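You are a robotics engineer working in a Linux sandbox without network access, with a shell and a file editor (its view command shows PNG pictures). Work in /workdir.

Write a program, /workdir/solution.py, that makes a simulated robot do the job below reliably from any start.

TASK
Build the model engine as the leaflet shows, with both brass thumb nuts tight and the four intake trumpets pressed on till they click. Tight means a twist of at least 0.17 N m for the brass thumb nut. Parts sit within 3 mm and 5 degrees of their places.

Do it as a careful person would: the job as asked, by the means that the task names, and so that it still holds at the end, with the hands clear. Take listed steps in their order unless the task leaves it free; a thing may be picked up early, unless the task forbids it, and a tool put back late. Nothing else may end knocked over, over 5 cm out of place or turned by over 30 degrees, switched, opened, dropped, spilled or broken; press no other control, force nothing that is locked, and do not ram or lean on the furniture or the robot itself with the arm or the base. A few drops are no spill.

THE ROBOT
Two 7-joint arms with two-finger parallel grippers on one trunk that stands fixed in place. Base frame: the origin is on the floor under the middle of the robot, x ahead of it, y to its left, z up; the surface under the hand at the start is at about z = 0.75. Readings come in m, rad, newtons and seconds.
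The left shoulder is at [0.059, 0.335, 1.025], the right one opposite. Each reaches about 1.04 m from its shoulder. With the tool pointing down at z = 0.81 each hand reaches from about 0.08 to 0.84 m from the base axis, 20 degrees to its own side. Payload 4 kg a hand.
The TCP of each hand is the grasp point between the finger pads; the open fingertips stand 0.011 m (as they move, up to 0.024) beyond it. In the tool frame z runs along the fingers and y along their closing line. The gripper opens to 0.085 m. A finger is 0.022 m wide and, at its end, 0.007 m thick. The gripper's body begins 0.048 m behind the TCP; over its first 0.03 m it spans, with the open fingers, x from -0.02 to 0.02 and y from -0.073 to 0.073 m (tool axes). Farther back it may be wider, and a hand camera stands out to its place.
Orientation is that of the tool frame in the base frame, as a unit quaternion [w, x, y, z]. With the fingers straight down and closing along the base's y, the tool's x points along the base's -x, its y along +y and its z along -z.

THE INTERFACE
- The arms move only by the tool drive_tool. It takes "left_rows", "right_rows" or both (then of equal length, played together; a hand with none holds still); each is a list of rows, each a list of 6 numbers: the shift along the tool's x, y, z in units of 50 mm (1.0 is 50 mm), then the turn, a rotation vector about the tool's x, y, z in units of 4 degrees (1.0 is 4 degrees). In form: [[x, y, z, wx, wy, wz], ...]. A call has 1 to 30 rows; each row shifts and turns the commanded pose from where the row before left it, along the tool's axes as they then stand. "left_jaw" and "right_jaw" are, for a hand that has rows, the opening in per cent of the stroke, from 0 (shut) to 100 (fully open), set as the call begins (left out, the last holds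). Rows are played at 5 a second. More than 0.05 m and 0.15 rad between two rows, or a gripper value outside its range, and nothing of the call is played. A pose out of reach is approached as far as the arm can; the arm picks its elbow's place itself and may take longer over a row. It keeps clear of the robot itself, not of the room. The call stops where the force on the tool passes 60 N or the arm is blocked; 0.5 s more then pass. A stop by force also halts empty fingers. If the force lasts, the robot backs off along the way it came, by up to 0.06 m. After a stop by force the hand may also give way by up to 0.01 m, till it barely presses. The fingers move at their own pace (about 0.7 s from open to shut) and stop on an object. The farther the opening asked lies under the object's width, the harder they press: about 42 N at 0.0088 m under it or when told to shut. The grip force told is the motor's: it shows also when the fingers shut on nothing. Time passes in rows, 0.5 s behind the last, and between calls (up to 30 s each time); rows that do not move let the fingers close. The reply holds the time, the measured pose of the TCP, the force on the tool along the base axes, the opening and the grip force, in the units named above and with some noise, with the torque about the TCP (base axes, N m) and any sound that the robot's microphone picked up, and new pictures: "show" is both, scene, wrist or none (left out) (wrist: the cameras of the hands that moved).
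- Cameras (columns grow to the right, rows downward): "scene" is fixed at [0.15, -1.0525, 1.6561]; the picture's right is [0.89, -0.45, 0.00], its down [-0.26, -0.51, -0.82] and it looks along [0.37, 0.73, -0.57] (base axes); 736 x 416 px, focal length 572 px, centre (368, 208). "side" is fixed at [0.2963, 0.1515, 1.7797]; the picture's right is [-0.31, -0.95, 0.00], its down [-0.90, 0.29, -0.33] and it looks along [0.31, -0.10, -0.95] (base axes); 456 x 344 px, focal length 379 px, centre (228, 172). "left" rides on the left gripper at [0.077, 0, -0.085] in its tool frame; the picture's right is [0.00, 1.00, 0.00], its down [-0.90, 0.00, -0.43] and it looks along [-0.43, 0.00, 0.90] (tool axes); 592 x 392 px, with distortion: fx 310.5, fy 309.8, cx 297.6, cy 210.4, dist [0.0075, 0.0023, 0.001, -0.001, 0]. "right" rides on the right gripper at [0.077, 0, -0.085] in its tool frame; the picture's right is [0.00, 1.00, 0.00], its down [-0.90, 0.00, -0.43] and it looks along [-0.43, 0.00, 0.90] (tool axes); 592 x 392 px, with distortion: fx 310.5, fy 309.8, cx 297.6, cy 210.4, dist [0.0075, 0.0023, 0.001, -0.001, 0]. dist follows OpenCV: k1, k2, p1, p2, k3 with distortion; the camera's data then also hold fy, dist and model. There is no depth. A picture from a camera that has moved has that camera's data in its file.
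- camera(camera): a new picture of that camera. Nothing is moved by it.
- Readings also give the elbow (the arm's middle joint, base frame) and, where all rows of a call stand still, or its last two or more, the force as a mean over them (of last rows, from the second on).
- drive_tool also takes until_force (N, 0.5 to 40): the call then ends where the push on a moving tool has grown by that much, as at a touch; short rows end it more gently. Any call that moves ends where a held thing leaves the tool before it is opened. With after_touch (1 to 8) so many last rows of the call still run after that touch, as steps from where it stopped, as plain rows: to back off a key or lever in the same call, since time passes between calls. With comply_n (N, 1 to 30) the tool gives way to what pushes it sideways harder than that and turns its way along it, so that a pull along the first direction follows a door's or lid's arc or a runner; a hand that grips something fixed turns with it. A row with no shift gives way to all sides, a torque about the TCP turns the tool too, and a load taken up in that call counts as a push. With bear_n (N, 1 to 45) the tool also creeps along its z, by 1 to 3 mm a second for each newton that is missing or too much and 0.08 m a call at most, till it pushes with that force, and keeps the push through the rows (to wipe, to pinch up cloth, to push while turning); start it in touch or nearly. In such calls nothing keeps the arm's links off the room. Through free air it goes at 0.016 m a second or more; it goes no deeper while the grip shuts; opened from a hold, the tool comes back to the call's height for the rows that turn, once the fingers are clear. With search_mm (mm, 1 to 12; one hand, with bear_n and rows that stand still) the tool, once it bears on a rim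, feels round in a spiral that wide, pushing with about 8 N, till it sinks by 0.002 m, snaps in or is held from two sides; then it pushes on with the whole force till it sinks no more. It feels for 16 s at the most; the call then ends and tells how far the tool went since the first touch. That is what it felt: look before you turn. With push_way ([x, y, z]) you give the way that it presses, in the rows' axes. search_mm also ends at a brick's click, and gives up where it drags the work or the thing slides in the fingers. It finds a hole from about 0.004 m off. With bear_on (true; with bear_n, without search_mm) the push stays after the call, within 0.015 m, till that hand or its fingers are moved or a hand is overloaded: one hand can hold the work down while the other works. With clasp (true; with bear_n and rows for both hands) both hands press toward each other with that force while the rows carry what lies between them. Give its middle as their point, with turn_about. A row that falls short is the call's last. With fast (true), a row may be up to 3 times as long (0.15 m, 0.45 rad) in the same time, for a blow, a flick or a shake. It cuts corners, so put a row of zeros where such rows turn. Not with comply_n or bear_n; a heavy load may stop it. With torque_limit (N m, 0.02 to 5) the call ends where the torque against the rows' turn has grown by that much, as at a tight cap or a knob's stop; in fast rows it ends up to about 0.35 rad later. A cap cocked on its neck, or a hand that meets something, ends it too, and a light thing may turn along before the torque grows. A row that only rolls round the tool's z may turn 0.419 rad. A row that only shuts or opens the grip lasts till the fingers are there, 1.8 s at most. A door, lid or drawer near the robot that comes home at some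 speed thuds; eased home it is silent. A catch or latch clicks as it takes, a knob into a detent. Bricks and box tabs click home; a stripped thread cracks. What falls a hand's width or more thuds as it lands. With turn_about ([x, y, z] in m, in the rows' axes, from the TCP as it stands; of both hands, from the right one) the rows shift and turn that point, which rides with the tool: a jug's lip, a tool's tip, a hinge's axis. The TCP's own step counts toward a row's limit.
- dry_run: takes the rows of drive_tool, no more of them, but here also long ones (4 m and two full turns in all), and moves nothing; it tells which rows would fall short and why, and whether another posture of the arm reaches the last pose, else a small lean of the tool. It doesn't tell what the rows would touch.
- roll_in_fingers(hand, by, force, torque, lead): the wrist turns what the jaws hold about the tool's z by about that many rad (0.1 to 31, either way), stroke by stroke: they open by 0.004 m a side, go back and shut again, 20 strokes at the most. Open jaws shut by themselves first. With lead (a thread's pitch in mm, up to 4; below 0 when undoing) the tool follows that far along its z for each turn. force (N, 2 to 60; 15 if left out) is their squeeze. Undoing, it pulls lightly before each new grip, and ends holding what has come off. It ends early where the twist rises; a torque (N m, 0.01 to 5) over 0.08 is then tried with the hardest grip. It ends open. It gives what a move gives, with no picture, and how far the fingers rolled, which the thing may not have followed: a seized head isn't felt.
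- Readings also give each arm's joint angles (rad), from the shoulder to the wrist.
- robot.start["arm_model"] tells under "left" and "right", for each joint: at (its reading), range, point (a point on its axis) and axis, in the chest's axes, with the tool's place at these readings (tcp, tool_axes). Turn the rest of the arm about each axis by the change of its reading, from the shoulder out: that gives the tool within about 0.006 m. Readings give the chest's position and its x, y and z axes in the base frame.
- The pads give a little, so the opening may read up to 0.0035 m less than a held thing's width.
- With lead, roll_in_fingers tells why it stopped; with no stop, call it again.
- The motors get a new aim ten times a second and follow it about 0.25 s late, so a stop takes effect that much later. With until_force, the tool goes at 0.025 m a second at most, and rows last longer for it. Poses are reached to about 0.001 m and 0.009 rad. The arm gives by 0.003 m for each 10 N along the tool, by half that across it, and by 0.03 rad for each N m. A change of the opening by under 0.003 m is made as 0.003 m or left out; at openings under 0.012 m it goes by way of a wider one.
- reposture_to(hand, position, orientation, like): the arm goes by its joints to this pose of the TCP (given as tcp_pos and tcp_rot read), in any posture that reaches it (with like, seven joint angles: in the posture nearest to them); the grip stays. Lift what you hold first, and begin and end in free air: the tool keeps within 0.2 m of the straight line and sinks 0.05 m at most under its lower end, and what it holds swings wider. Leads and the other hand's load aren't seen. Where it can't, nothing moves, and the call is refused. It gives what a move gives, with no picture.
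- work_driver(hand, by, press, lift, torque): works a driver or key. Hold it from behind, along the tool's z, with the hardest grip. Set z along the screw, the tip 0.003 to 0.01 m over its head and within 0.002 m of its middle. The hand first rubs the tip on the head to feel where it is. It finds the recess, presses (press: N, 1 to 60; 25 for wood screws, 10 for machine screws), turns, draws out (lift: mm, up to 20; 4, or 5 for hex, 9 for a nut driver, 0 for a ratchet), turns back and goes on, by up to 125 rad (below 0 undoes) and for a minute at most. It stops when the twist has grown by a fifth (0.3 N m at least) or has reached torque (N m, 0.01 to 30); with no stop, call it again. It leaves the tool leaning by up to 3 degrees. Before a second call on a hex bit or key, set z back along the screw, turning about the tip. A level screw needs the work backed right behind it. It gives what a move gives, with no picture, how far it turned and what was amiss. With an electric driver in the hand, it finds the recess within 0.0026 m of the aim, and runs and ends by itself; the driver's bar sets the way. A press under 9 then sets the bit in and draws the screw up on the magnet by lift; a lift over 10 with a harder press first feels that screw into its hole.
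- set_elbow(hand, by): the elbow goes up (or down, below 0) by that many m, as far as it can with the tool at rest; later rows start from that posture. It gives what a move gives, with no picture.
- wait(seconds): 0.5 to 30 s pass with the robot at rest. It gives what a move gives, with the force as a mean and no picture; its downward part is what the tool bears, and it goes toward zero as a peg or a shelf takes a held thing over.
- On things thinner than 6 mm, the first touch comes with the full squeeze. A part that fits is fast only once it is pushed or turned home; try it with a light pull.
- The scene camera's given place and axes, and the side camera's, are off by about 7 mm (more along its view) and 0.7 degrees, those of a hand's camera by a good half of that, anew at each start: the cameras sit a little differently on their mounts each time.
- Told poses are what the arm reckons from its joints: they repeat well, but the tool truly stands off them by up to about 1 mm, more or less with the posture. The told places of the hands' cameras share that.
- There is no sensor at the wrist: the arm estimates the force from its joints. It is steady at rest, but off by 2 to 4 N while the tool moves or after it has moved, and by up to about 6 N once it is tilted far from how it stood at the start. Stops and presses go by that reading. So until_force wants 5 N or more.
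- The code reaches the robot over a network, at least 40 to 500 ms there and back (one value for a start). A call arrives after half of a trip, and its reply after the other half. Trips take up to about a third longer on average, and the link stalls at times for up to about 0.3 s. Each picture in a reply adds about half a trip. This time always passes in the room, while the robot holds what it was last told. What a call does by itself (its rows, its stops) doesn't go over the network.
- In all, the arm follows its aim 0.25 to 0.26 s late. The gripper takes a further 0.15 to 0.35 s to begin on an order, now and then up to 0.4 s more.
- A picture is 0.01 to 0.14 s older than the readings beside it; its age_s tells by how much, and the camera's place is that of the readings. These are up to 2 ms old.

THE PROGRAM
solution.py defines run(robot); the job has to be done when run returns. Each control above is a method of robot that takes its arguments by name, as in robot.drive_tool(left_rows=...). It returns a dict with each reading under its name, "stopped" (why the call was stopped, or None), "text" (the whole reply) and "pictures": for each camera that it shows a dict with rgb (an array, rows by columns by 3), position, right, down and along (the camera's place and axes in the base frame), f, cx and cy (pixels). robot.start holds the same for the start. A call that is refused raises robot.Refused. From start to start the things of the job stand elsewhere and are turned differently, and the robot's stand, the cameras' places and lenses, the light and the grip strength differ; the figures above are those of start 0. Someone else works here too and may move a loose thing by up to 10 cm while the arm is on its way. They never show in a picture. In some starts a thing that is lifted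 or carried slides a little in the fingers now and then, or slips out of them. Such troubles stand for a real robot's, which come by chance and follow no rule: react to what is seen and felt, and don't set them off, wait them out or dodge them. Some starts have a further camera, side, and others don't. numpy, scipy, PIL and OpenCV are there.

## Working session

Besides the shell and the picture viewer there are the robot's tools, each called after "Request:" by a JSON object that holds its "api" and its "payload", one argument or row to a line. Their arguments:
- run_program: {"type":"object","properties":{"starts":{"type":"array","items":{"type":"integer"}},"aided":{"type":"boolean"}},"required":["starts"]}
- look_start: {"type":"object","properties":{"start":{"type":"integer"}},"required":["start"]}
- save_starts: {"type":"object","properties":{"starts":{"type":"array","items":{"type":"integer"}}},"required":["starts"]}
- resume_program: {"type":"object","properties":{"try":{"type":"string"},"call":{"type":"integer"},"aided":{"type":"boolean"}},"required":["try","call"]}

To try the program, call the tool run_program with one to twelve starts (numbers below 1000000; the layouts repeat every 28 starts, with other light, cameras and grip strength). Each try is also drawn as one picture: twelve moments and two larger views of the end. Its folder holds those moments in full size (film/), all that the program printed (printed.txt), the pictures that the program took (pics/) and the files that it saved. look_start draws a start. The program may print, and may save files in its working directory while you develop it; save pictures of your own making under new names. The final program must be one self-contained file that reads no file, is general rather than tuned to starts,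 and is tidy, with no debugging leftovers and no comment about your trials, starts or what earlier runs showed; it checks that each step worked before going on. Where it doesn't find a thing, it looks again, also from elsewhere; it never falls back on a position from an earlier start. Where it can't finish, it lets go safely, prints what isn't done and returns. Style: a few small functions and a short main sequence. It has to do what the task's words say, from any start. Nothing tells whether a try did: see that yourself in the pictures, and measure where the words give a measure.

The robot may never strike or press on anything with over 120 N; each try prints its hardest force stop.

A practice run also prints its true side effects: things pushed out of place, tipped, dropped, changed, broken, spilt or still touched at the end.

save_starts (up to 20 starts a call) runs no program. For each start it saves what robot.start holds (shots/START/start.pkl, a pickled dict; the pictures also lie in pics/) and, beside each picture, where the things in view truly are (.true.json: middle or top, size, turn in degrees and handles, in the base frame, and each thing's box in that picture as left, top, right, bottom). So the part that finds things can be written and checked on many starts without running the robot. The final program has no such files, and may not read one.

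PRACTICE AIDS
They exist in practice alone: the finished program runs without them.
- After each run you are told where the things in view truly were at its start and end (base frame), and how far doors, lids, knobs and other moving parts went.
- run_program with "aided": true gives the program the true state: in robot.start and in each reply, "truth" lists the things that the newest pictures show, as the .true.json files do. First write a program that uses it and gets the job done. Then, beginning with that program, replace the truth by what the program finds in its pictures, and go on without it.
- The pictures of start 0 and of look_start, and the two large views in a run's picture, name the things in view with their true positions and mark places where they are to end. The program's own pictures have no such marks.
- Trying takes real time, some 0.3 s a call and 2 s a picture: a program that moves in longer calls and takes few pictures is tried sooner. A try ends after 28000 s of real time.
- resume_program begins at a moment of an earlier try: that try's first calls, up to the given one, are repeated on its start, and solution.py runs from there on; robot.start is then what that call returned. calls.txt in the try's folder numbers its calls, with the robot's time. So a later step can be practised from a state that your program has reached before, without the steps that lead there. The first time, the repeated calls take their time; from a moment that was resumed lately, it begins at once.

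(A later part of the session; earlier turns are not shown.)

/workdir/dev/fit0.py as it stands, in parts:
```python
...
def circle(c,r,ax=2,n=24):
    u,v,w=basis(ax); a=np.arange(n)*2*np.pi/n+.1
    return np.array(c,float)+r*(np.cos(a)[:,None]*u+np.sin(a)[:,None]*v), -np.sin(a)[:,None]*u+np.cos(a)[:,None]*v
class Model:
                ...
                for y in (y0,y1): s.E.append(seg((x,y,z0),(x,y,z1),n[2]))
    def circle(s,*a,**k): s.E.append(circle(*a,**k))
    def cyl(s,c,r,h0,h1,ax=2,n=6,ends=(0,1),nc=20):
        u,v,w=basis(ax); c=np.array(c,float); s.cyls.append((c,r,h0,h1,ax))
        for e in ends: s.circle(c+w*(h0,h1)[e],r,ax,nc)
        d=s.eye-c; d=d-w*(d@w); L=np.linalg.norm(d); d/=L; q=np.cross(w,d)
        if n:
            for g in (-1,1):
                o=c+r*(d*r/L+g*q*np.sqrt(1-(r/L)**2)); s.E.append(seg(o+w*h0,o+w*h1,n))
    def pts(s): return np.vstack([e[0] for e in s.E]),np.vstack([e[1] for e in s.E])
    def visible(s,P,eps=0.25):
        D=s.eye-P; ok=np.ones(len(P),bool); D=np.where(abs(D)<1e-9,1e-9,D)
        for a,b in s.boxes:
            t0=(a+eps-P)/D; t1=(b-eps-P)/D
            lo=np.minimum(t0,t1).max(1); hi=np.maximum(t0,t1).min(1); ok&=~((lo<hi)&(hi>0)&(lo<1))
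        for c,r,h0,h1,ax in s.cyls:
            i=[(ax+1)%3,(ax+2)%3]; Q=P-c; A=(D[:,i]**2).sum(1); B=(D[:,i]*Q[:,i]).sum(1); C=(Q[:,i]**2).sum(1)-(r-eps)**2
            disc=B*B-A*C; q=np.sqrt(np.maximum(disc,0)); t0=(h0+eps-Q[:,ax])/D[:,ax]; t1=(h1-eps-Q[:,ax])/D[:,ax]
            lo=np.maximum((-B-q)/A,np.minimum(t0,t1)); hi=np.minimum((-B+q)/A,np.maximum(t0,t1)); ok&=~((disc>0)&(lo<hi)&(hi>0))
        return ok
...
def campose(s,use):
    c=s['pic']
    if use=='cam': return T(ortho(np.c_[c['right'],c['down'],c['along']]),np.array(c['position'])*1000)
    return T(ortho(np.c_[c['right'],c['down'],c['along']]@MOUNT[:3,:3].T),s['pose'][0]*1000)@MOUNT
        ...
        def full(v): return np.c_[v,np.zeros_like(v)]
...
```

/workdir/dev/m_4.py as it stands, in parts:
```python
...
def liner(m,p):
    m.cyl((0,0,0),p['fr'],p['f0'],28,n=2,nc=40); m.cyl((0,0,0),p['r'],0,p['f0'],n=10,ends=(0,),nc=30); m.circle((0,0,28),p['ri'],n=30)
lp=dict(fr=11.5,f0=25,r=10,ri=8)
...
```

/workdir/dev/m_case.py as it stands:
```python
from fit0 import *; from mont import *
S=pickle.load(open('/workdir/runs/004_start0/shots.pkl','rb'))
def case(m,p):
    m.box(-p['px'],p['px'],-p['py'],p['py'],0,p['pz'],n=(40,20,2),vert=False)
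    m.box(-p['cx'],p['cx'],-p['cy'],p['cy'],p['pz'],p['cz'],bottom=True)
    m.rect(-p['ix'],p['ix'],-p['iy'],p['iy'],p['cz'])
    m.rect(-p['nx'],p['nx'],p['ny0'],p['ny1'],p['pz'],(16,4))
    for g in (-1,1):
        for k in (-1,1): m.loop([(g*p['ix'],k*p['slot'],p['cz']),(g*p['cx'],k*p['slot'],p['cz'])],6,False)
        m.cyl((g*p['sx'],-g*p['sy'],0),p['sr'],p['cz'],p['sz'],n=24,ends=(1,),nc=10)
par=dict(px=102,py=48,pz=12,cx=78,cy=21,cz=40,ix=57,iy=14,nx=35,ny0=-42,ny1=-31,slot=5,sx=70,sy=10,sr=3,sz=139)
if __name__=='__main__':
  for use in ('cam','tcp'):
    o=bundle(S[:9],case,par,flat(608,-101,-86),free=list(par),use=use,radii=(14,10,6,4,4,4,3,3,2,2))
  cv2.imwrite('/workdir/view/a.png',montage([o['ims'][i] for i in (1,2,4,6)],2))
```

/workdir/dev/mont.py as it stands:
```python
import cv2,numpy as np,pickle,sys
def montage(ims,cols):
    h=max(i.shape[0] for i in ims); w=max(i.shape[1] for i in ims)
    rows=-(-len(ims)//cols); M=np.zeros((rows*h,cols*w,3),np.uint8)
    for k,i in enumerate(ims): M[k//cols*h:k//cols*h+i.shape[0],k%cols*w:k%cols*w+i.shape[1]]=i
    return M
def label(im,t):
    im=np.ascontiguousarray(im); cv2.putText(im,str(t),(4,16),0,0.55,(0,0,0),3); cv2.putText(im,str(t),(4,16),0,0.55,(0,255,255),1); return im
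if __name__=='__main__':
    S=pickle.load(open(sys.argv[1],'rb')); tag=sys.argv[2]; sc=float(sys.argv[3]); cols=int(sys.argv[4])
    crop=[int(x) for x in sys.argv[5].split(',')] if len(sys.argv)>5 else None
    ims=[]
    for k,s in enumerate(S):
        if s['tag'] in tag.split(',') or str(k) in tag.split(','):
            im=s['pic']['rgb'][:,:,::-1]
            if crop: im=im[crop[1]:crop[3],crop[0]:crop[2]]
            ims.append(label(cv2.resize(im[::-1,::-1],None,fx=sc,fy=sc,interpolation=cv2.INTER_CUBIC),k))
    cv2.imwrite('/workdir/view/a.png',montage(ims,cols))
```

View /workdir/view/a.png

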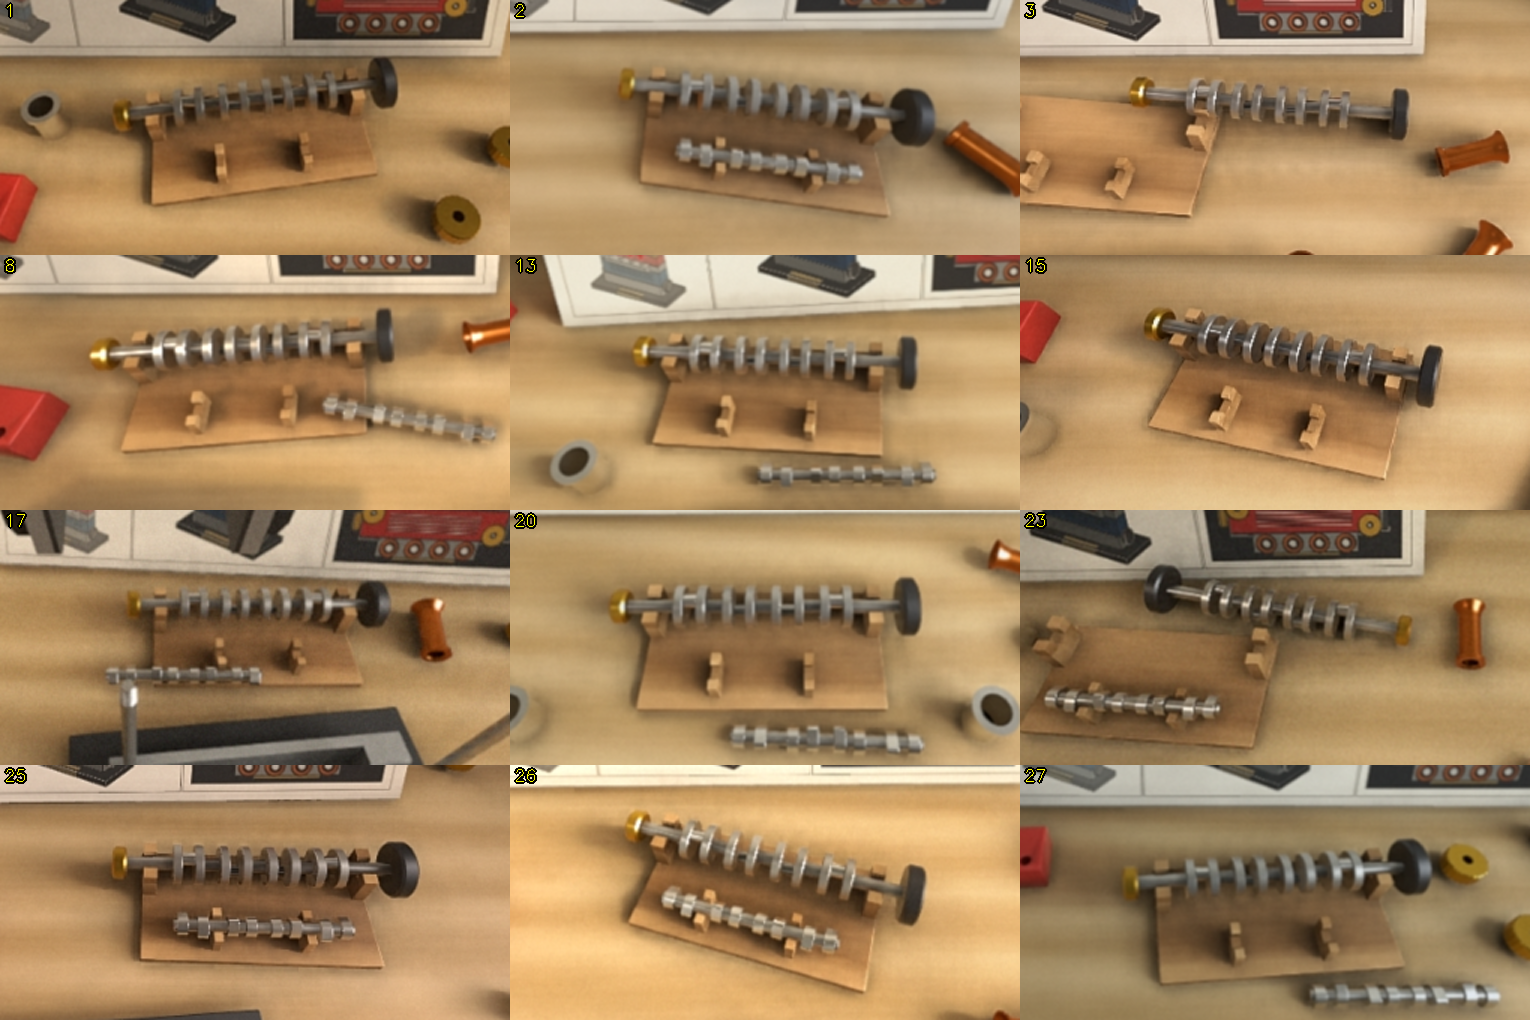

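```bash
cd /workdir/dev; sed -i 's/np.sqrt(1-(r\/L)\*\*2)/np.sqrt(max(0,1-(r\/L)**2))/; s/def circle(s,\*a,\*\*k): s.E.append(circle(\*a,\*\*k))/def circle(s,*a,**k): s.E.append(circle(*a,**k))/; s/def visible(s,P,eps=0.25)/def visible(s,P,eps=0.4)/' fit0.py
sed -i "s/m.cyl((0,0,0),p\['fr'\],p\['f0'\],28,n=2,nc=40); m.cyl((0,0,0),p\['r'\],0,p\['f0'\],n=10,ends=(0,),nc=30); m.circle((0,0,28),p\['ri'\],n=30)/m.cyl((0,0,0),p['fr'],25,28,n=0,nc=40,ends=(1,)); m.cyl((0,0,0),p['r'],0,25,n=10,ends=(0,),nc=30); m.circle((0,0,28),p['ri'],n=30)/" m_4.py; sed -i 's/lo=np.maximum((-B-q)\/A,np.minimum(t0,t1)); hi=np.minimum((-B+q)\/A,np.maximum(t0,t1)); ok&=~((disc>0)&(lo<hi)&(hi>0))/lo=np.maximum((-B-q)\/A,np.minimum(t0,t1)); hi=np.minimum((-B+q)\/A,np.maximum(t0,t1)); ok\&=~((disc>0)\&(lo<hi)\&(hi>0))/' fit0.py; python3 m_4.py | grep -v ^cal
```

```text
med res 0.13 n 529 pose [ 508.42 -109.84  749.57] [0. 0. 0.]
{'fr': ((12.03), (0.06)), 'f0': ((25.0), (20.0)), 'r': ((9.82), (0.16)), 'ri': ((7.88), (0.06))}
med res 0.141 n 317 pose [ 724.95 -217.86  750.24] [0. 0. 0.]
{'r': ((12.54), (0.13)), 'z0': ((5.11), (0.34)), 'rt': ((11.85), (0.08)), 'ri': ((3.22), (0.12))}
med res 0.272 n 1242 pose [497.32  22.64 758.79] [-1.520e+02  8.835e+01 -5.000e-02]
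{'fr': ((9.23), (0.07)), 'f1': ((2.97), (0.11)), 'r': ((7.09), (0.06)), 'ri': ((5.89), (0.45)), 'L': ((42.06), (0.11)), 'br': ((10.98), (0.1))}
med res 0.298 n 3068 pose [740.64 -78.64 775.07] [-86.58   0.     0.  ]
{'r': ((3.87), (0.07)), 'wr': ((11.55), (0.06)), 'wo': ((6.51), (0.03)), 'wt': ((2.53), (0.03)), 'fr': ((16.87), (0.11)), 'f0': ((80.9), (0.15)), 'f1': ((87.99), (0.2)), 'pr': ((10.0), (0.09)), 'p0': ((-86.63), (0.18)), 'p1': ((-81.11), (0.16))}
med res 0.357 n 1487 pose [ 754.33 -394.39  757.3 ] [-49.34   0.     0.  ]
{'r': ((2.96), (0.07)), 'L': ((50.81), (0.18)), 'lr': ((5.33), (0.05)), 't': ((2.98), (0.04)), 'a': ((7.01), (0.08)), 'b': ((17.53), (0.1)), 'c': ((34.47), (0.13)), 'd': ((45.99), (0.16))}
```

View /workdir/view/a.png

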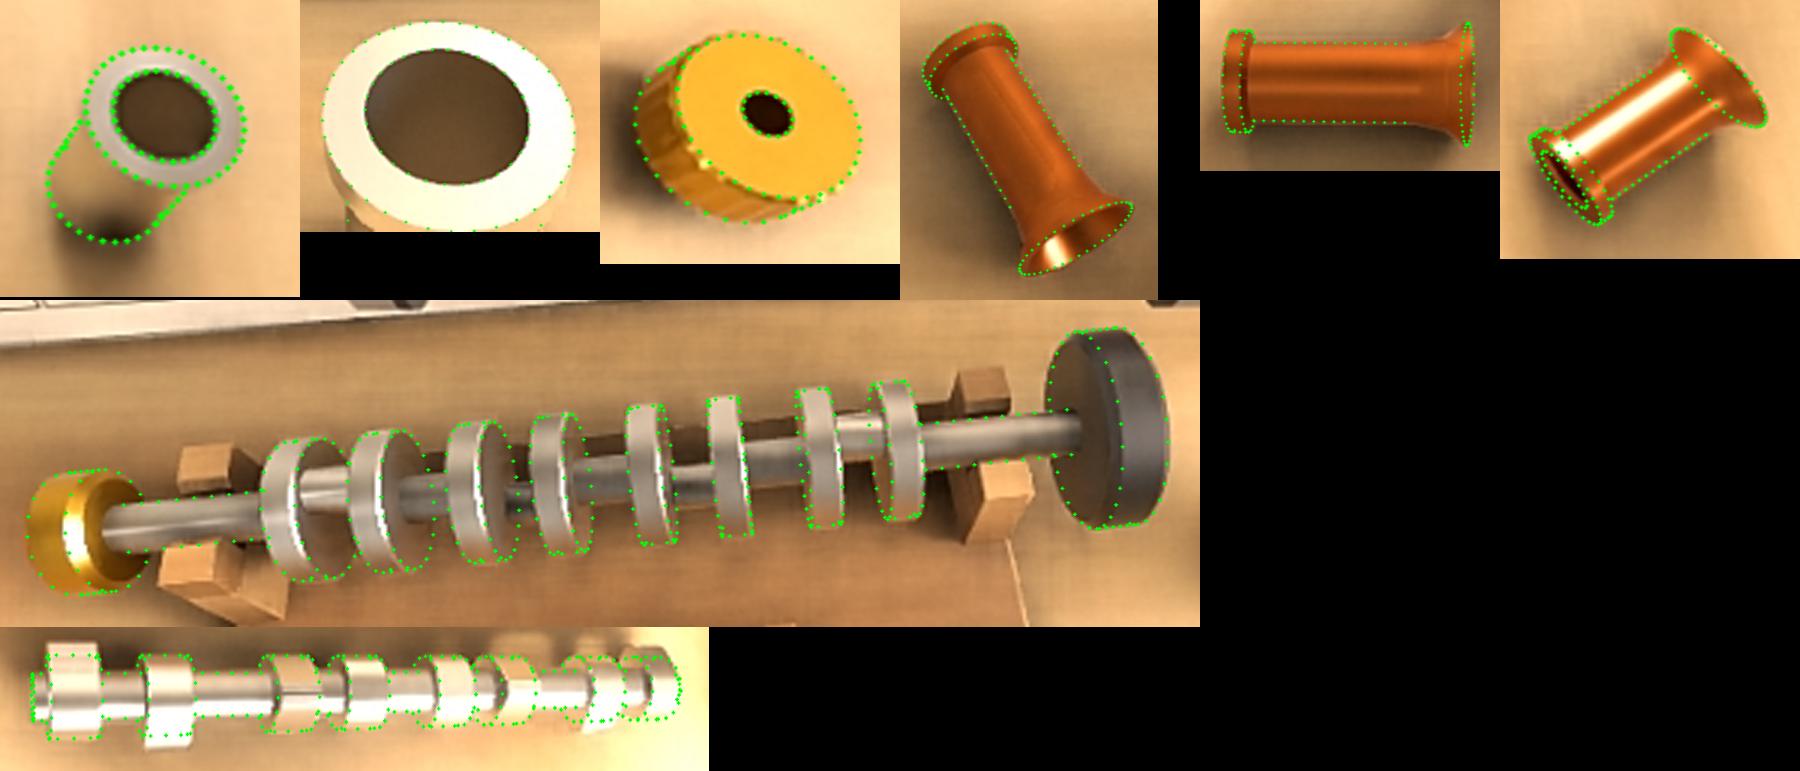

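```bash
cd /workdir
mkdir -p dev/src; cat > dev/src/1_shapes.py <<'E'
"""Builds the model engine of the leaflet with two arms and their hand cameras.

Lengths are in mm and angles in degrees; a pose is a 4 x 4 matrix. Every part is found
by fitting a wire model of it to the edges in the hand cameras' pictures.
"""
from dataclasses import dataclass, field
from functools import cached_property, lru_cache
from itertools import product

import cv2
import numpy as np
from numpy.linalg import inv, norm
from scipy.spatial.transform import Rotation

TABLE = 750.0
BENCH = (320, 940, -560, 560)  # x and y range in which parts are looked for
X, Y, Z = np.eye(3)


# ---------------------------------------------------------------- poses

def frame(x=0, y=0, z=0, yaw=0, pitch=0, roll=0):
    """The pose with this origin and these turns about z, y and x."""
    return rigid(Rotation.from_euler("ZYX", [yaw, pitch, roll], degrees=True), (x, y, z))


def rigid(rotation, origin):
    pose = np.eye(4)
    pose[:3, :3], pose[:3, 3] = rotation.as_matrix(), origin
    return pose


def nudge(step):
    """The pose of a small step: three shifts and a rotation vector."""
    return rigid(Rotation.from_rotvec(step[3:], degrees=True), step[:3])


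def as_step(pose):
    return np.r_[pose[:3, 3], Rotation.from_matrix(pose[:3, :3]).as_rotvec(degrees=True)]


def shifted(pose, by):
    return frame(*by) @ pose


def moved(pose, points):
    return np.asarray(points) @ pose[:3, :3].T + pose[:3, 3]


def heading(vector):
    return np.degrees(np.arctan2(vector[1], vector[0]))


def apart(a, b):
    return norm(a[:3, 3] - b[:3, 3])


# ---------------------------------------------------------------- wire models

class Shape:
    """Boxes and rods, with points along the edges that a camera sees of them."""

    def __init__(self, pitch=3.0):
        self.pitch = pitch
        self.solids = np.zeros((0, 9))  # centre, half size, 1 for each axis across a rod
        self.marks = np.zeros((0, 7))   # point, direction, radius if it is a rod's side

    def line(self, a, b, radius=0.0):
        a, way = np.array(a, float), np.subtract(b, a)
        count = max(2, round(norm(way) / self.pitch))
        points = a + np.outer((np.arange(count) + 0.5) / count, way)
        self.marks = np.r_[self.marks, np.c_[points, [[*way / norm(way), radius]] * count]]
        return self

    def outline(self, xs, ys, z):
        for x, y in zip(xs, ys):
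            self.line((x, ys[0], z), (x, ys[1], z)).line((xs[0], y, z), (xs[1], y, z))
        return self

    def ring(self, centre, radius, axis=Z):
        count = max(12, round(8 * radius / self.pitch))
        angle = (np.arange(count)[:, None] + 0.5) * 2 * np.pi / count
        out = np.cos(angle) * np.roll(axis, 1) + np.sin(angle) * np.roll(axis, 2)
        marks = np.c_[centre + radius * out, np.cross(axis, out), np.zeros(count)]
        self.marks = np.r_[self.marks, marks]
        return self

    def solid(self, xs, ys, zs):
        spans = np.array([xs, ys, zs], float)
        self.solids = np.r_[self.solids, [[*spans.mean(1), *np.ptp(spans, axis=1) / 2, 0, 0, 0]]]
        return self

    def box(self, xs, ys, zs):
        for x, y in product(xs, ys):
            self.line((x, y, zs[0]), (x, y, zs[1]))
        return self.solid(xs, ys, zs).outline(xs, ys, zs[0]).outline(xs, ys, zs[1])

    def rod(self, radius, span, axis=Z, at=(0, 0, 0), rims=(0, 1)):
        ends = at + np.outer(span, axis)
        half = radius * (1 - axis) + axis * np.ptp(span) / 2
        self.solids = np.r_[self.solids, [[*ends.mean(0), *half, *1 - axis]]]
        for rim in rims:
            self.ring(ends[rim], radius, axis)
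        return self.line(*ends, radius).line(*ends, -radius)

    def joined(self, other, at=(0, 0, 0)):
        both = Shape()
        both.solids = np.r_[self.solids, other.solids + np.r_[at, np.zeros(6)]]
        both.marks = np.r_[self.marks, other.marks + np.r_[at, np.zeros(4)]]
        return both

    def edges(self, eye):
        """Points and directions of the edges that are in sight from the eye."""
        points, ways, radius = self.marks[:, :3], self.marks[:, 3:6], self.marks[:, 6:]
        out = eye - points
        out -= ways * (out * ways).sum(1, keepdims=True)
        far = norm(out, axis=1, keepdims=True) + 1e-9
        lean = np.clip(radius / far, -1, 1)
        points = points + radius * (out * lean + np.cross(ways, out) * np.sqrt(1 - lean ** 2)) / far
        seen = (abs(lean[:, 0]) < 0.9) & ~self.hides(points, eye)
        return points[seen], ways[seen]

    def hides(self, points, eye):
        """Whether the line from each point to the eye runs through a solid."""
        centre, half, across = np.split(self.solids, 3, axis=1)
        half = half - 0.3
        start, way = points[:, None] - centre, (eye - points)[:, None] + 1e-9
        first, last = (-half * np.sign(way) - start) / way, (half * np.sign(way) - start) / way
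        a, b = (way ** 2 * across).sum(2) + 1e-12, (way * start * across).sum(2)
        c = (start ** 2 * across).sum(2) - (half * across).max(1) ** 2
        root, is_rod = np.sqrt(np.maximum(b * b - a * c, 0)), across.any(1)
        first = np.maximum(first.max(2), np.where(is_rod, (-b - root) / a, 0))
        last = np.minimum(last.min(2), np.where(is_rod, (-b + root) / a, 1))
        return (np.maximum(first, 0) < np.minimum(last, 1)).any(1)

    def gap(self, points):
        """About how far each point is from the solids; below 0 inside."""
        centre, half, across = np.split(self.solids, 3, axis=1)
        off = abs(points[:, None] - centre)
        off = np.where(across, norm(off * across, axis=2, keepdims=True), off)
        return (off - half).max(2).min(1)

    @cached_property
    def skin(self):
        """Points spread over the solids' surfaces."""
        found = []
        for centre, half, across in self.solids.reshape(-1, 3, 3):
            steps = [np.linspace(-1, 1, 2 + int(min(h / 3, 1 + h / 8))) for h in half]
            unit = np.array([p for p in product(*steps) if np.abs(p).max() == 1])
            reach = np.maximum(norm(unit * across, axis=1, keepdims=True), 1)
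            found.append(centre + half * np.where(across, unit / reach, unit))
        return np.vstack(found)


def both(size):
    return -size, size


STUDS = ((-68, 10), (68, -10))
CYLINDERS = (-42, -14, 14, 42)
SPIGOT_ROW = -29
DECK, STUD_TOP = 43.0, 139.0


def crankcase():
    shape = Shape(4).solid(both(102), both(48), (1, 15)).outline(both(102), both(48), 15)
    shape.outline(both(102), both(48), 2).outline(both(35), (-43, -33), 15.3)
    shape.outline(both(78), both(21), 15.3).outline(both(56), both(15), DECK)
    for side in both(1):
        shape.solid(both(78), (15 * side, 21 * side), (15, DECK))
        shape.line((-78, 21 * side, DECK), (78, 21 * side, DECK))
        for end in both(1):
            shape.solid((56 * end, 78 * end), (4.2 * side, 21 * side), (15, DECK))
            shape.line((56 * end, 4.2 * side, DECK), (78 * end, 4.2 * side, DECK))
            shape.line((78 * end, 4.2 * side, DECK), (78 * end, 21 * side, DECK))
            shape.line((78 * end, 21 * side, 15), (78 * end, 21 * side, DECK))
    for x, y in STUDS:
        shape.rod(3, (DECK, STUD_TOP), at=(x, y, 0), rims=())
    return shape


def slab(half_width, height):
    """What block, head and cover share: a bar with a hole for each stud."""
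    shape = Shape().box(both(78), both(half_width), (0, height))
    for x, y in STUDS:
        shape.ring((x, y, height), 3.4)
    return shape


def block():
    shape = slab(17.6, 40)
    for x in CYLINDERS:
        shape.ring((x, 0, 40), 12.8)
    return shape


def head():
    shape = slab(17.6, 20).box(both(55), (-39, -17.6), (8, 20))
    for x, side in product(both(26), both(1)):
        shape.box((x - 3, x + 3), (3.8 * side, 9 * side), (20, 33))
    for x in CYLINDERS:
        shape.rod(5, (20, 26.5), at=(x, SPIGOT_ROW, 0), rims=(0,)).ring((x, SPIGOT_ROW, 27.5), 4)
    return shape


def cover():
    return slab(16.5, 24)


def crankshaft():
    shape = Shape().rod(3.9, (-80, -51), X, rims=()).rod(3.9, (51, 80), X, rims=())
    for x, side in product(CYLINDERS, both(6.5)):
        shape.rod(11.5, (x + side - 2.5, x + side + 2.5), X)
    return shape.rod(16.9, (80.9, 88), X).rod(10, (-86.6, -81.1), X)


def camshaft():
    shape = Shape(2).rod(3, both(51), X)
    for x, side in product((7, 17.5, 34.5, 46), both(1)):
        shape.rod(5.3, (x * side - 3, x * side + 3), X)
    return shape


def liner():
    return Shape(2).rod(9.9, (0, 25), rims=(0,)).rod(12, (25, 28), rims=(1,)).ring(28 * Z, 7.9)


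def thumb_nut():
    return Shape(2).rod(12.4, (5, 14), rims=(0,)).ring(15 * Z, 11.85).ring(15 * Z, 3.2)


def trumpet():
    shape = Shape(2).rod(9.2, (0, 3)).rod(7.1, (3, 34), rims=()).rod(11, (41, 42), rims=(1,))
    shape.solid(both(6), both(6), (34, 41))
    return shape


def tip_depth(width):
    """How far the fingertips stand beyond the TCP at this opening."""
    return np.sqrt(57.5 ** 2 - (width / 2 - 5.5) ** 2) - 33


@lru_cache
def hand_shape(width):
    """Fingers, gripper body, camera and wrist, in the tool's frame."""
    shape, tip = Shape(), tip_depth(width)
    for side in both(1):
        for half, thick, near, far in ((11, 7.5, 0, 10), (11, 12, 10, 34), (15, 28, 34, 62)):
            shape.solid(both(half), (side * width / 2, side * (width / 2 + thick)), (tip - far, tip - near))
    shape.solid(both(20), both(63 + width / 8), (-100, -48)).solid((-62, 38), both(38), (-140, -76))
    shape.solid((62, 102), both(14), (-114, -78)).solid((-46, 74), both(47), (-240, -140))
    return shape


def pad_edges(width):
    """The edges of the finger pads that the hand's own camera sees."""
    shape, tip = Shape(2), tip_depth(width)
    for side in both(1):
        y = side * width / 2
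        shape.line((-11, y, tip - 34), (-11, y, tip - 4)).line((-8, y, tip), (8, y, tip))
        shape.line((11, y + 1.55 * side, tip - 32), (11, y + 1.55 * side, tip - 4))
        shape.line((10.4, y + side, tip - 0.6), (10.4, y + 6 * side, tip - 0.6))
    return shape
E
cat > dev/src/2_vision.py <<'E'


# ---------------------------------------------------------------- seeing

MOUNT = frame(77, 0, -84.3, pitch=-25.5) @ frame(yaw=90)  # a hand camera in its tool's frame
ON_TABLE = (20, 20, 0.3, 0.05, 0.05, 20)  # how far a fit may shift and turn a thing, per axis


def grain(image):
    """Edge directions as complex numbers of the doubled angle, of length near 1 on a clear edge."""
    shade = cv2.GaussianBlur(np.log(image + 15), (0, 0), 0.8)
    gx, gy = (cv2.Sobel(shade, -1, dx, 1 - dx, scale=1 / 8) for dx in (1, 0))
    xx, yy, xy = (cv2.transform(a * b, np.ones((1, 3))) for a, b in ((gx, gx), (gy, gy), (gx, gy)))
    return (xx - yy + 2j * xy) / (xx + yy + 0.004)


class View:
    """One picture of a hand camera, with the place it was taken from."""

    def __init__(self, picture, hand):
        self.hand, self.width = hand, hand.width
        self.lens = np.array([[picture["f"], 0, picture["cx"]],
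                              [0, picture.get("fy", picture["f"]), picture["cy"]], [0, 0, 1]])
        bent = np.array(picture.get("dist", np.zeros(5)), float)
        self.image = cv2.undistort(picture["rgb"].astype(np.float32), self.lens, bent)
        axes = np.c_[picture["right"], picture["down"], picture["along"]]
        self.tool = rigid(Rotation.from_matrix(axes), 1000 * np.array(picture["position"])) @ inv(MOUNT)
        self.blockers = [(hand_shape(round(self.width)), self.tool)]

    @property
    def camera(self):
        return self.tool @ self.hand.mount

    @cached_property
    def grain(self):
        return grain(self.image)

    def pixels(self, points):
        """Where points of the camera's frame show."""
        return points[..., :2] / np.maximum(points[..., 2:], 1) * self.lens.diagonal()[:2] + self.lens[:2, 2]

    def shows(self, points, others=()):
        """Which points of the base frame lie in the picture with nothing in front of them."""
        spots = self.pixels(moved(inv(self.camera), points))
        seen = ((spots > 6) & (spots < np.subtract(self.image.shape[1::-1], 7))).all(1)
        for shape, pose in [*self.blockers, *others]:
            back = inv(pose)
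            seen[seen] = ~shape.hides(moved(back, points[seen]), moved(back, self.camera[:3, 3]))
        return seen

    def edges(self, shape, pose, others=()):
        points, ways = shape.edges(moved(inv(pose), self.camera[:3, 3]))
        seen = self.shows(moved(pose, points), others)
        return points[seen], ways[seen]

    def trace(self, edges, pose):
        """The pixels of model edges and the unit vectors across them."""
        to_camera = inv(self.camera) @ pose
        spots = self.pixels(moved(to_camera, edges[0]))
        along = self.pixels(moved(to_camera, edges[0] + 0.1 * edges[1])) - spots
        return spots, along[:, ::-1] * (1, -1) / (norm(along, axis=1, keepdims=True) + 1e-9)

    def sample(self, spots, image=None):
        spots = spots.astype(np.float32)
        return cv2.remap(self.image if image is None else image, spots[..., 0], spots[..., 1],
                         cv2.INTER_CUBIC, borderMode=cv2.BORDER_REPLICATE)

    def agreement(self, edges, pose):
        """For each model edge point, how well the picture's edges run along it: -1 to 1."""
        spots, across = self.trace(edges, pose)
        column, row = np.clip(np.rint(spots), 0, np.subtract(self.image.shape[1::-1], 1)).astype(int).T
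        return (self.grain[row, column] * (across @ (1, -1j)) ** 2).real

    def measure(self, edges, pose, reach):
        """Pixels from each model edge point to the picture's edge, their weights, and
        how each point's pixel follows a step of the thing."""
        spots, across = self.trace(edges, pose)
        steps = np.arange(-reach - 1, reach + 1.1, 0.5)
        strip = spots[:, None] + steps[:, None] * across[:, None]
        colour = sum(self.sample(strip + k * across[:, None, ::-1] * (1, -1)) for k in (-1, 0, 1)) / 3
        slope = norm(colour[:, 2:] - colour[:, :-2], axis=2)
        peaks = (slope[:, 1:-1] >= slope[:, :-2]) & (slope[:, 1:-1] > slope[:, 2:])
        liking = peaks * np.sqrt(slope[:, 1:-1]) * np.exp(-(steps[2:-2] / reach) ** 2)
        best, rows = liking.argmax(1), np.arange(len(spots))
        before, peak, after = (slope[rows, best + k] for k in range(3))
        miss = steps[best + 2] + 0.25 * (before - after) / np.minimum(before - 2 * peak + after, -1e-6)
        weight = peaks.any(1) * np.clip((peak - 3) / 17, 0, 1)
        to_camera = inv(self.camera) @ pose
        points, gain = moved(to_camera, edges[0]), across * self.lens.diagonal()[:2]
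        pull = np.c_[gain, -(gain * points[:, :2]).sum(1) / points[:, 2]] / points[:, 2:] @ to_camera[:3, :3]
        return np.where(weight > 0, miss, 0), weight, np.c_[pull, np.radians(np.cross(edges[0], pull))]


def solve(miss, weight, slopes, reach, stiffness, drift):
    """The step that best explains the misses, outliers aside, against a spring to the first guess."""
    step = np.zeros(len(stiffness))
    for _ in range(6):
        trust = weight / (1 + ((miss - slopes @ step) / (0.2 * reach)) ** 2) / 4
        firmness = slopes.T @ (trust[:, None] * slopes) + stiffness
        step = np.linalg.solve(firmness, slopes.T @ (trust * miss) - stiffness @ drift)
    return step, firmness


def sightings(shape, pose, views, others=()):
    found = [(view, view.edges(shape, pose, others)) for view in views]
    return [(view, edges) for view, edges in found if len(edges[0]) > 5]


def match(seen, pose):
    """How well the pictures bear out a thing at this pose: about 0 for not at all, at most 1."""
    values = np.concatenate([view.agreement(edges, pose) for view, edges in seen] + [np.zeros(10)])
    return values.mean()


def fit(shape, guess, views, play=ON_TABLE, others=(), reaches=(5, 3, 2, 2), axes=None):
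    """The pose near the guess at which the model's edges lie on the pictures', and its match.
    The play is about the given axes; without them, about the guess's own."""
    pose = guess
    basis = np.kron(np.eye(2), np.eye(3) if axes is None else guess[:3, :3].T @ axes[:3, :3])
    stiffness = basis @ np.diag(np.power(play, -2.0)) @ basis.T
    for turn, reach in enumerate(reaches):
        if turn in (0, 2):
            seen = sightings(shape, pose, views, others)
        if not seen:
            return guess, 0.0
        parts = map(np.concatenate, zip(*[view.measure(edges, pose, reach) for view, edges in seen]))
        pose = pose @ nudge(solve(*parts, reach, stiffness, as_step(inv(guess) @ pose))[0])
    return pose, match(seen, pose)


def calibrate(hand, views, shape=None, pose=None, reaches=(3, 2, 2, 2)):
    """Fits the camera's mount to the hand's own fingers and, if given, to a thing on the table."""
    stiffness = np.diag(np.power([20.0, 20, 20, 2, 2, 2, 20, 20, 3, 0.1, 0.1, 20], -2))
    for reach in reaches:
        rows = []
        for view in views:
            marks = pad_edges(view.width).marks
            targets = [((marks[:, :3], marks[:, 3:6]), view.tool, 0)]
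            targets += [(edges, pose, 1) for _, edges in sightings(shape, pose, [view])] if shape else []
            for edges, place, is_free in targets:
                miss, weight, slopes = view.measure(edges, place, reach)
                link = inv(view.camera) @ place
                pull, twist = slopes[:, :3] @ link[:3, :3].T, slopes[:, 3:] @ link[:3, :3].T
                twist = twist + np.radians(np.cross(link[:3, 3], pull))
                rows.append((miss, weight, np.c_[-pull, -twist, is_free * slopes]))
        drift = np.r_[as_step(inv(MOUNT) @ hand.mount), np.zeros(6)]
        step = solve(*map(np.concatenate, zip(*rows)), reach, stiffness, drift)[0]
        hand.mount = hand.mount @ nudge(step[:6])
        pose = pose @ nudge(step[6:]) if shape else None
    return pose


def find_mount(hand, views):
    """A first calibration from the fingers alone, wherever the camera sits on its mount."""
    pads = [(view, np.split(pad_edges(view.width).marks[::2, :6], 2, axis=1)) for view in views]

    def rating(mount):
        hand.mount = mount
        return np.mean([view.agreement(edges, view.tool).mean() for view, edges in pads])

    def refined(mount):
        hand.mount = mount
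        calibrate(hand, views, reaches=(6, 4, 3, 2, 2))
        return hand.mount

    shifts = product(np.arange(-10, 10.1, 1.25), np.arange(-10, 10.1, 2.5), np.arange(-12, 12.1, 4))
    mounts = sorted((MOUNT @ frame(*shift) for shift in shifts), key=rating)
    hand.mount = max(map(refined, mounts[-8:]), key=rating)


class PlanView:
    """Several views laid over each other at any height, to search a stretch of the table."""
    CELL, LAYER, WAYS = 1.5, 5, 8

    def __init__(self, views, area):
        self.views, self.corner = views, np.array(area[::2], float)
        self.size = tuple(int(np.ptp(span) / self.CELL) for span in (area[:2], area[2:]))
        self.layers = {}

    @cached_property
    def masks(self):
        """For each view, a small picture of how much each pixel counts."""
        masks = []
        for view in self.views:
            columns, rows = np.meshgrid(*(np.arange(0, n, 4) for n in view.image.shape[1::-1]))
            rays = np.c_[columns.ravel(), rows.ravel(), np.ones(rows.size)] @ inv(view.lens).T
            free = view.shows(moved(view.camera, 180 * rays)).reshape(rows.shape)
            steep = np.maximum(-rays @ view.camera[2, :3] / norm(rays, axis=1), 0).reshape(rows.shape)
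            masks.append((cv2.erode(free.astype(np.uint8), np.ones((3, 3))) * steep ** 2).astype(np.float32))
        return masks

    def layer(self, index):
        """For each edge direction, a map of the edges at this height."""
        if index not in self.layers:
            total, count = np.zeros(self.size[::-1], np.complex64), np.full(self.size[::-1], 0.1, np.float32)
            plane = np.array([[self.CELL, 0, self.corner[0]], [0, self.CELL, self.corner[1]],
                              [0, 0, TABLE + index * self.LAYER], [0, 0, 1]])
            for view, mask in zip(self.views, self.masks):
                warp = view.lens @ inv(view.camera)[:3] @ plane
                weight = cv2.warpPerspective(mask, np.diag([0.25, 0.25, 1]) @ warp, self.size,
                                             flags=cv2.WARP_INVERSE_MAP)
                x, y, w, h = cv2.boundingRect((weight > 0).astype(np.uint8))
                if w > 4 and h > 4:
                    flat = cv2.warpPerspective(view.image, warp @ [[1, 0, x], [0, 1, y], [0, 0, 1]], (w, h),
                                               flags=cv2.WARP_INVERSE_MAP | cv2.INTER_LINEAR)
                    total[y:y + h, x:x + w] += grain(flat) * weight[y:y + h, x:x + w]
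                    count += weight
            turns = np.exp(-2j * np.pi * np.arange(self.WAYS) / self.WAYS)
            self.layers[index] = [np.pad((total / count * turn).real.astype(np.float32), 80) for turn in turns]
        return self.layers[index]

    def search(self, shape, lie, yaws, count):
        """The likeliest poses of a thing that lies so on the table, turned by one of the yaws."""
        points, ways = shape.edges(moved(inv(lie), 1e4 * Z))
        points, ways = moved(lie, points), ways @ lie[:3, :3].T
        flat = np.flatnonzero((abs(ways[:, 2]) < 0.5) & (points[:, 2] > 4) & (points[:, 2] < 50))
        flat = flat[np.linspace(0, len(flat) - 1, min(len(flat), 110)).astype(int)]
        layers = [self.layer(round(z / self.LAYER)) for z in points[flat, 2]]
        best, best_yaw = np.full(self.size[::-1], -1, np.float32), np.zeros(self.size[::-1])
        for yaw in yaws:
            cells = np.rint(moved(frame(yaw=yaw), points[flat])[:, :2] / self.CELL).astype(int) + 80
            bins = np.rint((heading(ways[flat].T) + yaw + 90) * self.WAYS / 180).astype(int) % self.WAYS
            score = np.zeros_like(best)
            for layer, way, (x, y) in zip(layers, bins, cells):
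                score += layer[way][y:y + self.size[1], x:x + self.size[0]]
            best_yaw[score > best] = yaw
            best = np.maximum(best, score)
        rows, columns = np.nonzero(best == cv2.dilate(best, np.ones((7, 7))))
        return [frame(*self.corner + self.CELL * np.r_[columns[i], rows[i]], TABLE, best_yaw[rows[i], columns[i]]) @ lie
                for i in np.argsort(-best[rows, columns])[:count]]
E
cat > dev/build.py <<'E'
import glob
open('/workdir/dev/engine.py','w').write(''.join(open(f).read() for f in sorted(glob.glob('/workdir/dev/src/*.py'))))
E
cat > dev/tv.py <<'E'
"""offline helpers"""
import pickle,glob,time,sys,os
exec(open('/workdir/dev/build.py').read())
from engine import *
import engine as E
from mont import montage,label
class FH:
    def __init__(s,name): s.name=name; s.mount=MOUNT.copy(); s.width=85
def load(f):
    D=pickle.load(open(f,'rb')); H={h:FH(h) for h in ('left','right')}; V=[]
    for s in D['shots']:
        H[s['hand']].width=s['w']*1000; V.append(View(s['pic'],H[s['hand']]))
    return H,V,D['truth']
def files(): return sorted(glob.glob('/workdir/runs/*/survey.pkl'))
def draw(view,items,sc=2,crop=True,others=()):
    im=cv2.resize(np.clip(view.image,0,255).astype(np.uint8)[:,:,::-1],None,fx=sc,fy=sc,interpolation=cv2.INTER_CUBIC); A=[]
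    for k,(shape,pose) in enumerate(items):
        e=view.edges(shape,pose,others) if len(shape.solids) else (shape.marks[:,:3],shape.marks[:,3:6])
        if not len(e[0]): continue
        uv=view.trace(e,pose)[0]; A.append(uv)
        for u in uv: cv2.circle(im,(int((u[0]*sc+(sc-1)/2)*8),int((u[1]*sc+(sc-1)/2)*8)),7,[(0,255,0),(255,0,255),(255,255,0)][k%3],-1,cv2.LINE_AA,3)
    if crop and A:
        A=np.vstack(A); lo=np.maximum(A.min(0)*sc-30,0).astype(int); hi=(A.max(0)*sc+30).astype(int); im=im[lo[1]:hi[1],lo[0]:hi[0]]
    return np.ascontiguousarray(im[::-1,::-1])
def show(ims,cols,w=1600,name='a'):
    im=montage(ims,cols); f=min(1,w/im.shape[1],1400/im.shape[0]); cv2.imwrite(f'/workdir/view/{name}.png',cv2.resize(im,None,fx=f,fy=f,interpolation=cv2.INTER_AREA))
np.set_printoptions(precision=2,suppress=True,linewidth=200)
E
cat > dev/t_cal.py <<'E'
from tv import *
case=crankcase()
for f in files():
    H,V,T=load(f); c=T[0]; out=f.split('/')[-2]
    for h in H.values():
        vs=[v for v in V if v.hand is h]; t=time.time(); find_mount(h,vs); m0=h.mount.copy(); t=time.time()-t
        g=frame(c['centre'][0]*1000,c['centre'][1]*1000,TABLE,c['yaw'])
        p,s=fit(case,g,vs,reaches=(8,5,3,2,2)); p=calibrate(h,vs,case,p)
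        print(out,h.name[0],'%.1fs'%t,as_step(inv(MOUNT)@m0),'d',as_step(inv(m0)@h.mount),'case',as_step(inv(g)@p)[[0,1,2,5]],round(s,2))
E
cd dev; python3 t_cal.py
```

```text
006_start0 l 0.5s [ 3.99  2.64 -7.03  0.05 -0.45  0.27] d [-0.   -0.1   0.03 -0.06  0.    0.  ] case [0. 0. 0. 0.] 0.0
006_start0 r 0.5s [-1.15  2.48  4.99 -0.05  0.26  0.19] d [-0.  0.  0.  0.  0. -0.] case [0. 0. 0. 0.] 0.0
007_start1 l 0.5s [-1.03  0.51 -3.11 -0.01  0.23 -0.02] d [-0.   -0.01 -0.   -0.    0.    0.  ] case [0. 0. 0. 0.] 0.0
007_start1 r 0.5s [ 6.92  2.02 -1.55 -0.4  -0.21  0.04] d [ 0.05 -0.31  0.03 -0.21 -0.02  0.02] case [0. 0. 0. 0.] 0.0
007_start13 l 0.5s [-2.58 -0.87 -1.59 -0.39  0.13 -0.31] d [-0. -0. -0. -0.  0. -0.] case [0. 0. 0. 0.] 0.0
007_start13 r 0.5s [ 3.23  2.54 -5.77  0.1   0.06  0.28] d [-0.01 -0.09  0.02 -0.05  0.   -0.  ] case [0. 0. 0. 0.] 0.0
007_start15 l 0.5s [ 3.23  4.57 -1.31 -0.55  0.3  -0.2 ] d [-0.  0.  0.  0.  0. -0.] case [ 0. -0.  0. -0.] 0.0
007_start15 r 0.5s [ 2.37 -0.79 -4.12 -0.14  0.82 -0.09] d [ 0. -0.  0. -0. -0. -0.] case [ 0. -0.  0. -0.] 0.0
007_start17 l 0.5s [ 2.91 -1.55 -6.78  0.12 -0.3   0.34] d [ 0.01 -0.    0.   -0.01 -0.    0.  ] case [-0.  0.  0.  0.] 0.0
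007_start17 r 0.5s [-1.26  1.65 -1.25 -0.02  0.15 -0.2 ] d [-0.01  0.02 -0.    0.    0.    0.  ] case [-0.  0.  0.  0.] 0.0
007_start2 l 0.5s [ 0.36  0.27  0.96 -0.38 -0.29  0.46] d [-0.  0. -0.  0.  0. -0.] case [-0.  0.  0. -0.] 0.0
007_start2 r 0.5s [-2.73  2.25 -6.9  -0.14  0.11  0.3 ] d [ 0.   -0.01 -0.   -0.01 -0.   -0.  ] case [-0.  0.  0. -0.] 0.0
007_start20 l 0.5s [ 0.06 -4.74  3.99 -0.07 -0.43 -0.03] d [-0.01  0.02 -0.    0.01  0.   -0.  ] case [ 0.  0.  0. -0.] 0.0
007_start20 r 0.5s [-0.41  0.44 -0.22  0.03  0.05 -0.22] d [-0.01  0.01 -0.    0.    0.   -0.  ] case [ 0.  0.  0. -0.] 0.0
007_start23 l 0.5s [ 2.69 -1.6  -1.83 -0.06  0.18  0.31] d [-0.01  0.01 -0.    0.    0.   -0.  ] case [ 0. -0.  0. -0.] 0.0
007_start23 r 0.5s [ 2.29 -0.86  0.88 -0.15  0.38  0.48] d [-0.01  0.02 -0.01  0.01  0.   -0.  ] case [ 0. -0.  0. -0.] 0.0
007_start25 l 0.5s [ 0.54 -0.53 -4.07 -0.39 -0.11  0.12] d [-0. -0. -0.  0.  0. -0.] case [-0.  0.  0.  0.] 0.0
007_start25 r 0.5s [ 1.26  4.07  3.27  0.18 -0.1   0.35] d [ 0.01 -0.02  0.01 -0.01 -0.    0.  ] case [-0.  0.  0.  0.] 0.0
007_start26 l 0.5s [-1.49  0.1  -5.44 -0.13  0.23  0.01] d [-0.01 -0.03  0.01 -0.01  0.01 -0.  ] case [0. 0. 0. 0.] 0.0
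007_start26 r 0.5s [ 1.12 -1.81  3.62 -0.01  0.06  0.3 ] d [-0.   -0.03  0.   -0.02  0.    0.  ] case [0. 0. 0. 0.] 0.0
007_start27 l 0.5s [-3.1   5.03  8.86 -0.03  0.07 -0.01] d [ 0.05  0.06 -0.01  0.04 -0.02  0.01] case [-0.  0.  0. -0.] 0.0
007_start27 r 0.5s [ 1.64 -0.56 -8.07 -0.22  0.29  0.22] d [-0.01  0.01 -0.    0.    0.    0.  ] case [-0.  0.  0. -0.] 0.0
007_start3 l 0.5s [-0.25  4.09  1.87  0.29  0.14  0.01] d [ 0.05 -0.34 -0.77 -0.5  -0.03 -0.02] case [0. 0. 0. 0.] 0.0
007_start3 r 0.5s [-1.79  2.85 -9.83 -0.27 -0.27  0.67] d [-0.    0.01 -0.    0.    0.    0.  ] case [0. 0. 0. 0.] 0.0
007_start8 l 0.5s [-0.2  -0.99 -6.96  0.01 -0.02  0.44] d [-0.01 -0.02  0.01 -0.01  0.    0.  ] case [-0. -0.  0.  0.] 0.0
007_start8 r 0.5s [-3.59 -4.38 -2.11  0.07  0.09  0.23] d [-0.01  0.    0.    0.    0.   -0.  ] case [-0. -0.  0.  0.] 0.0
```

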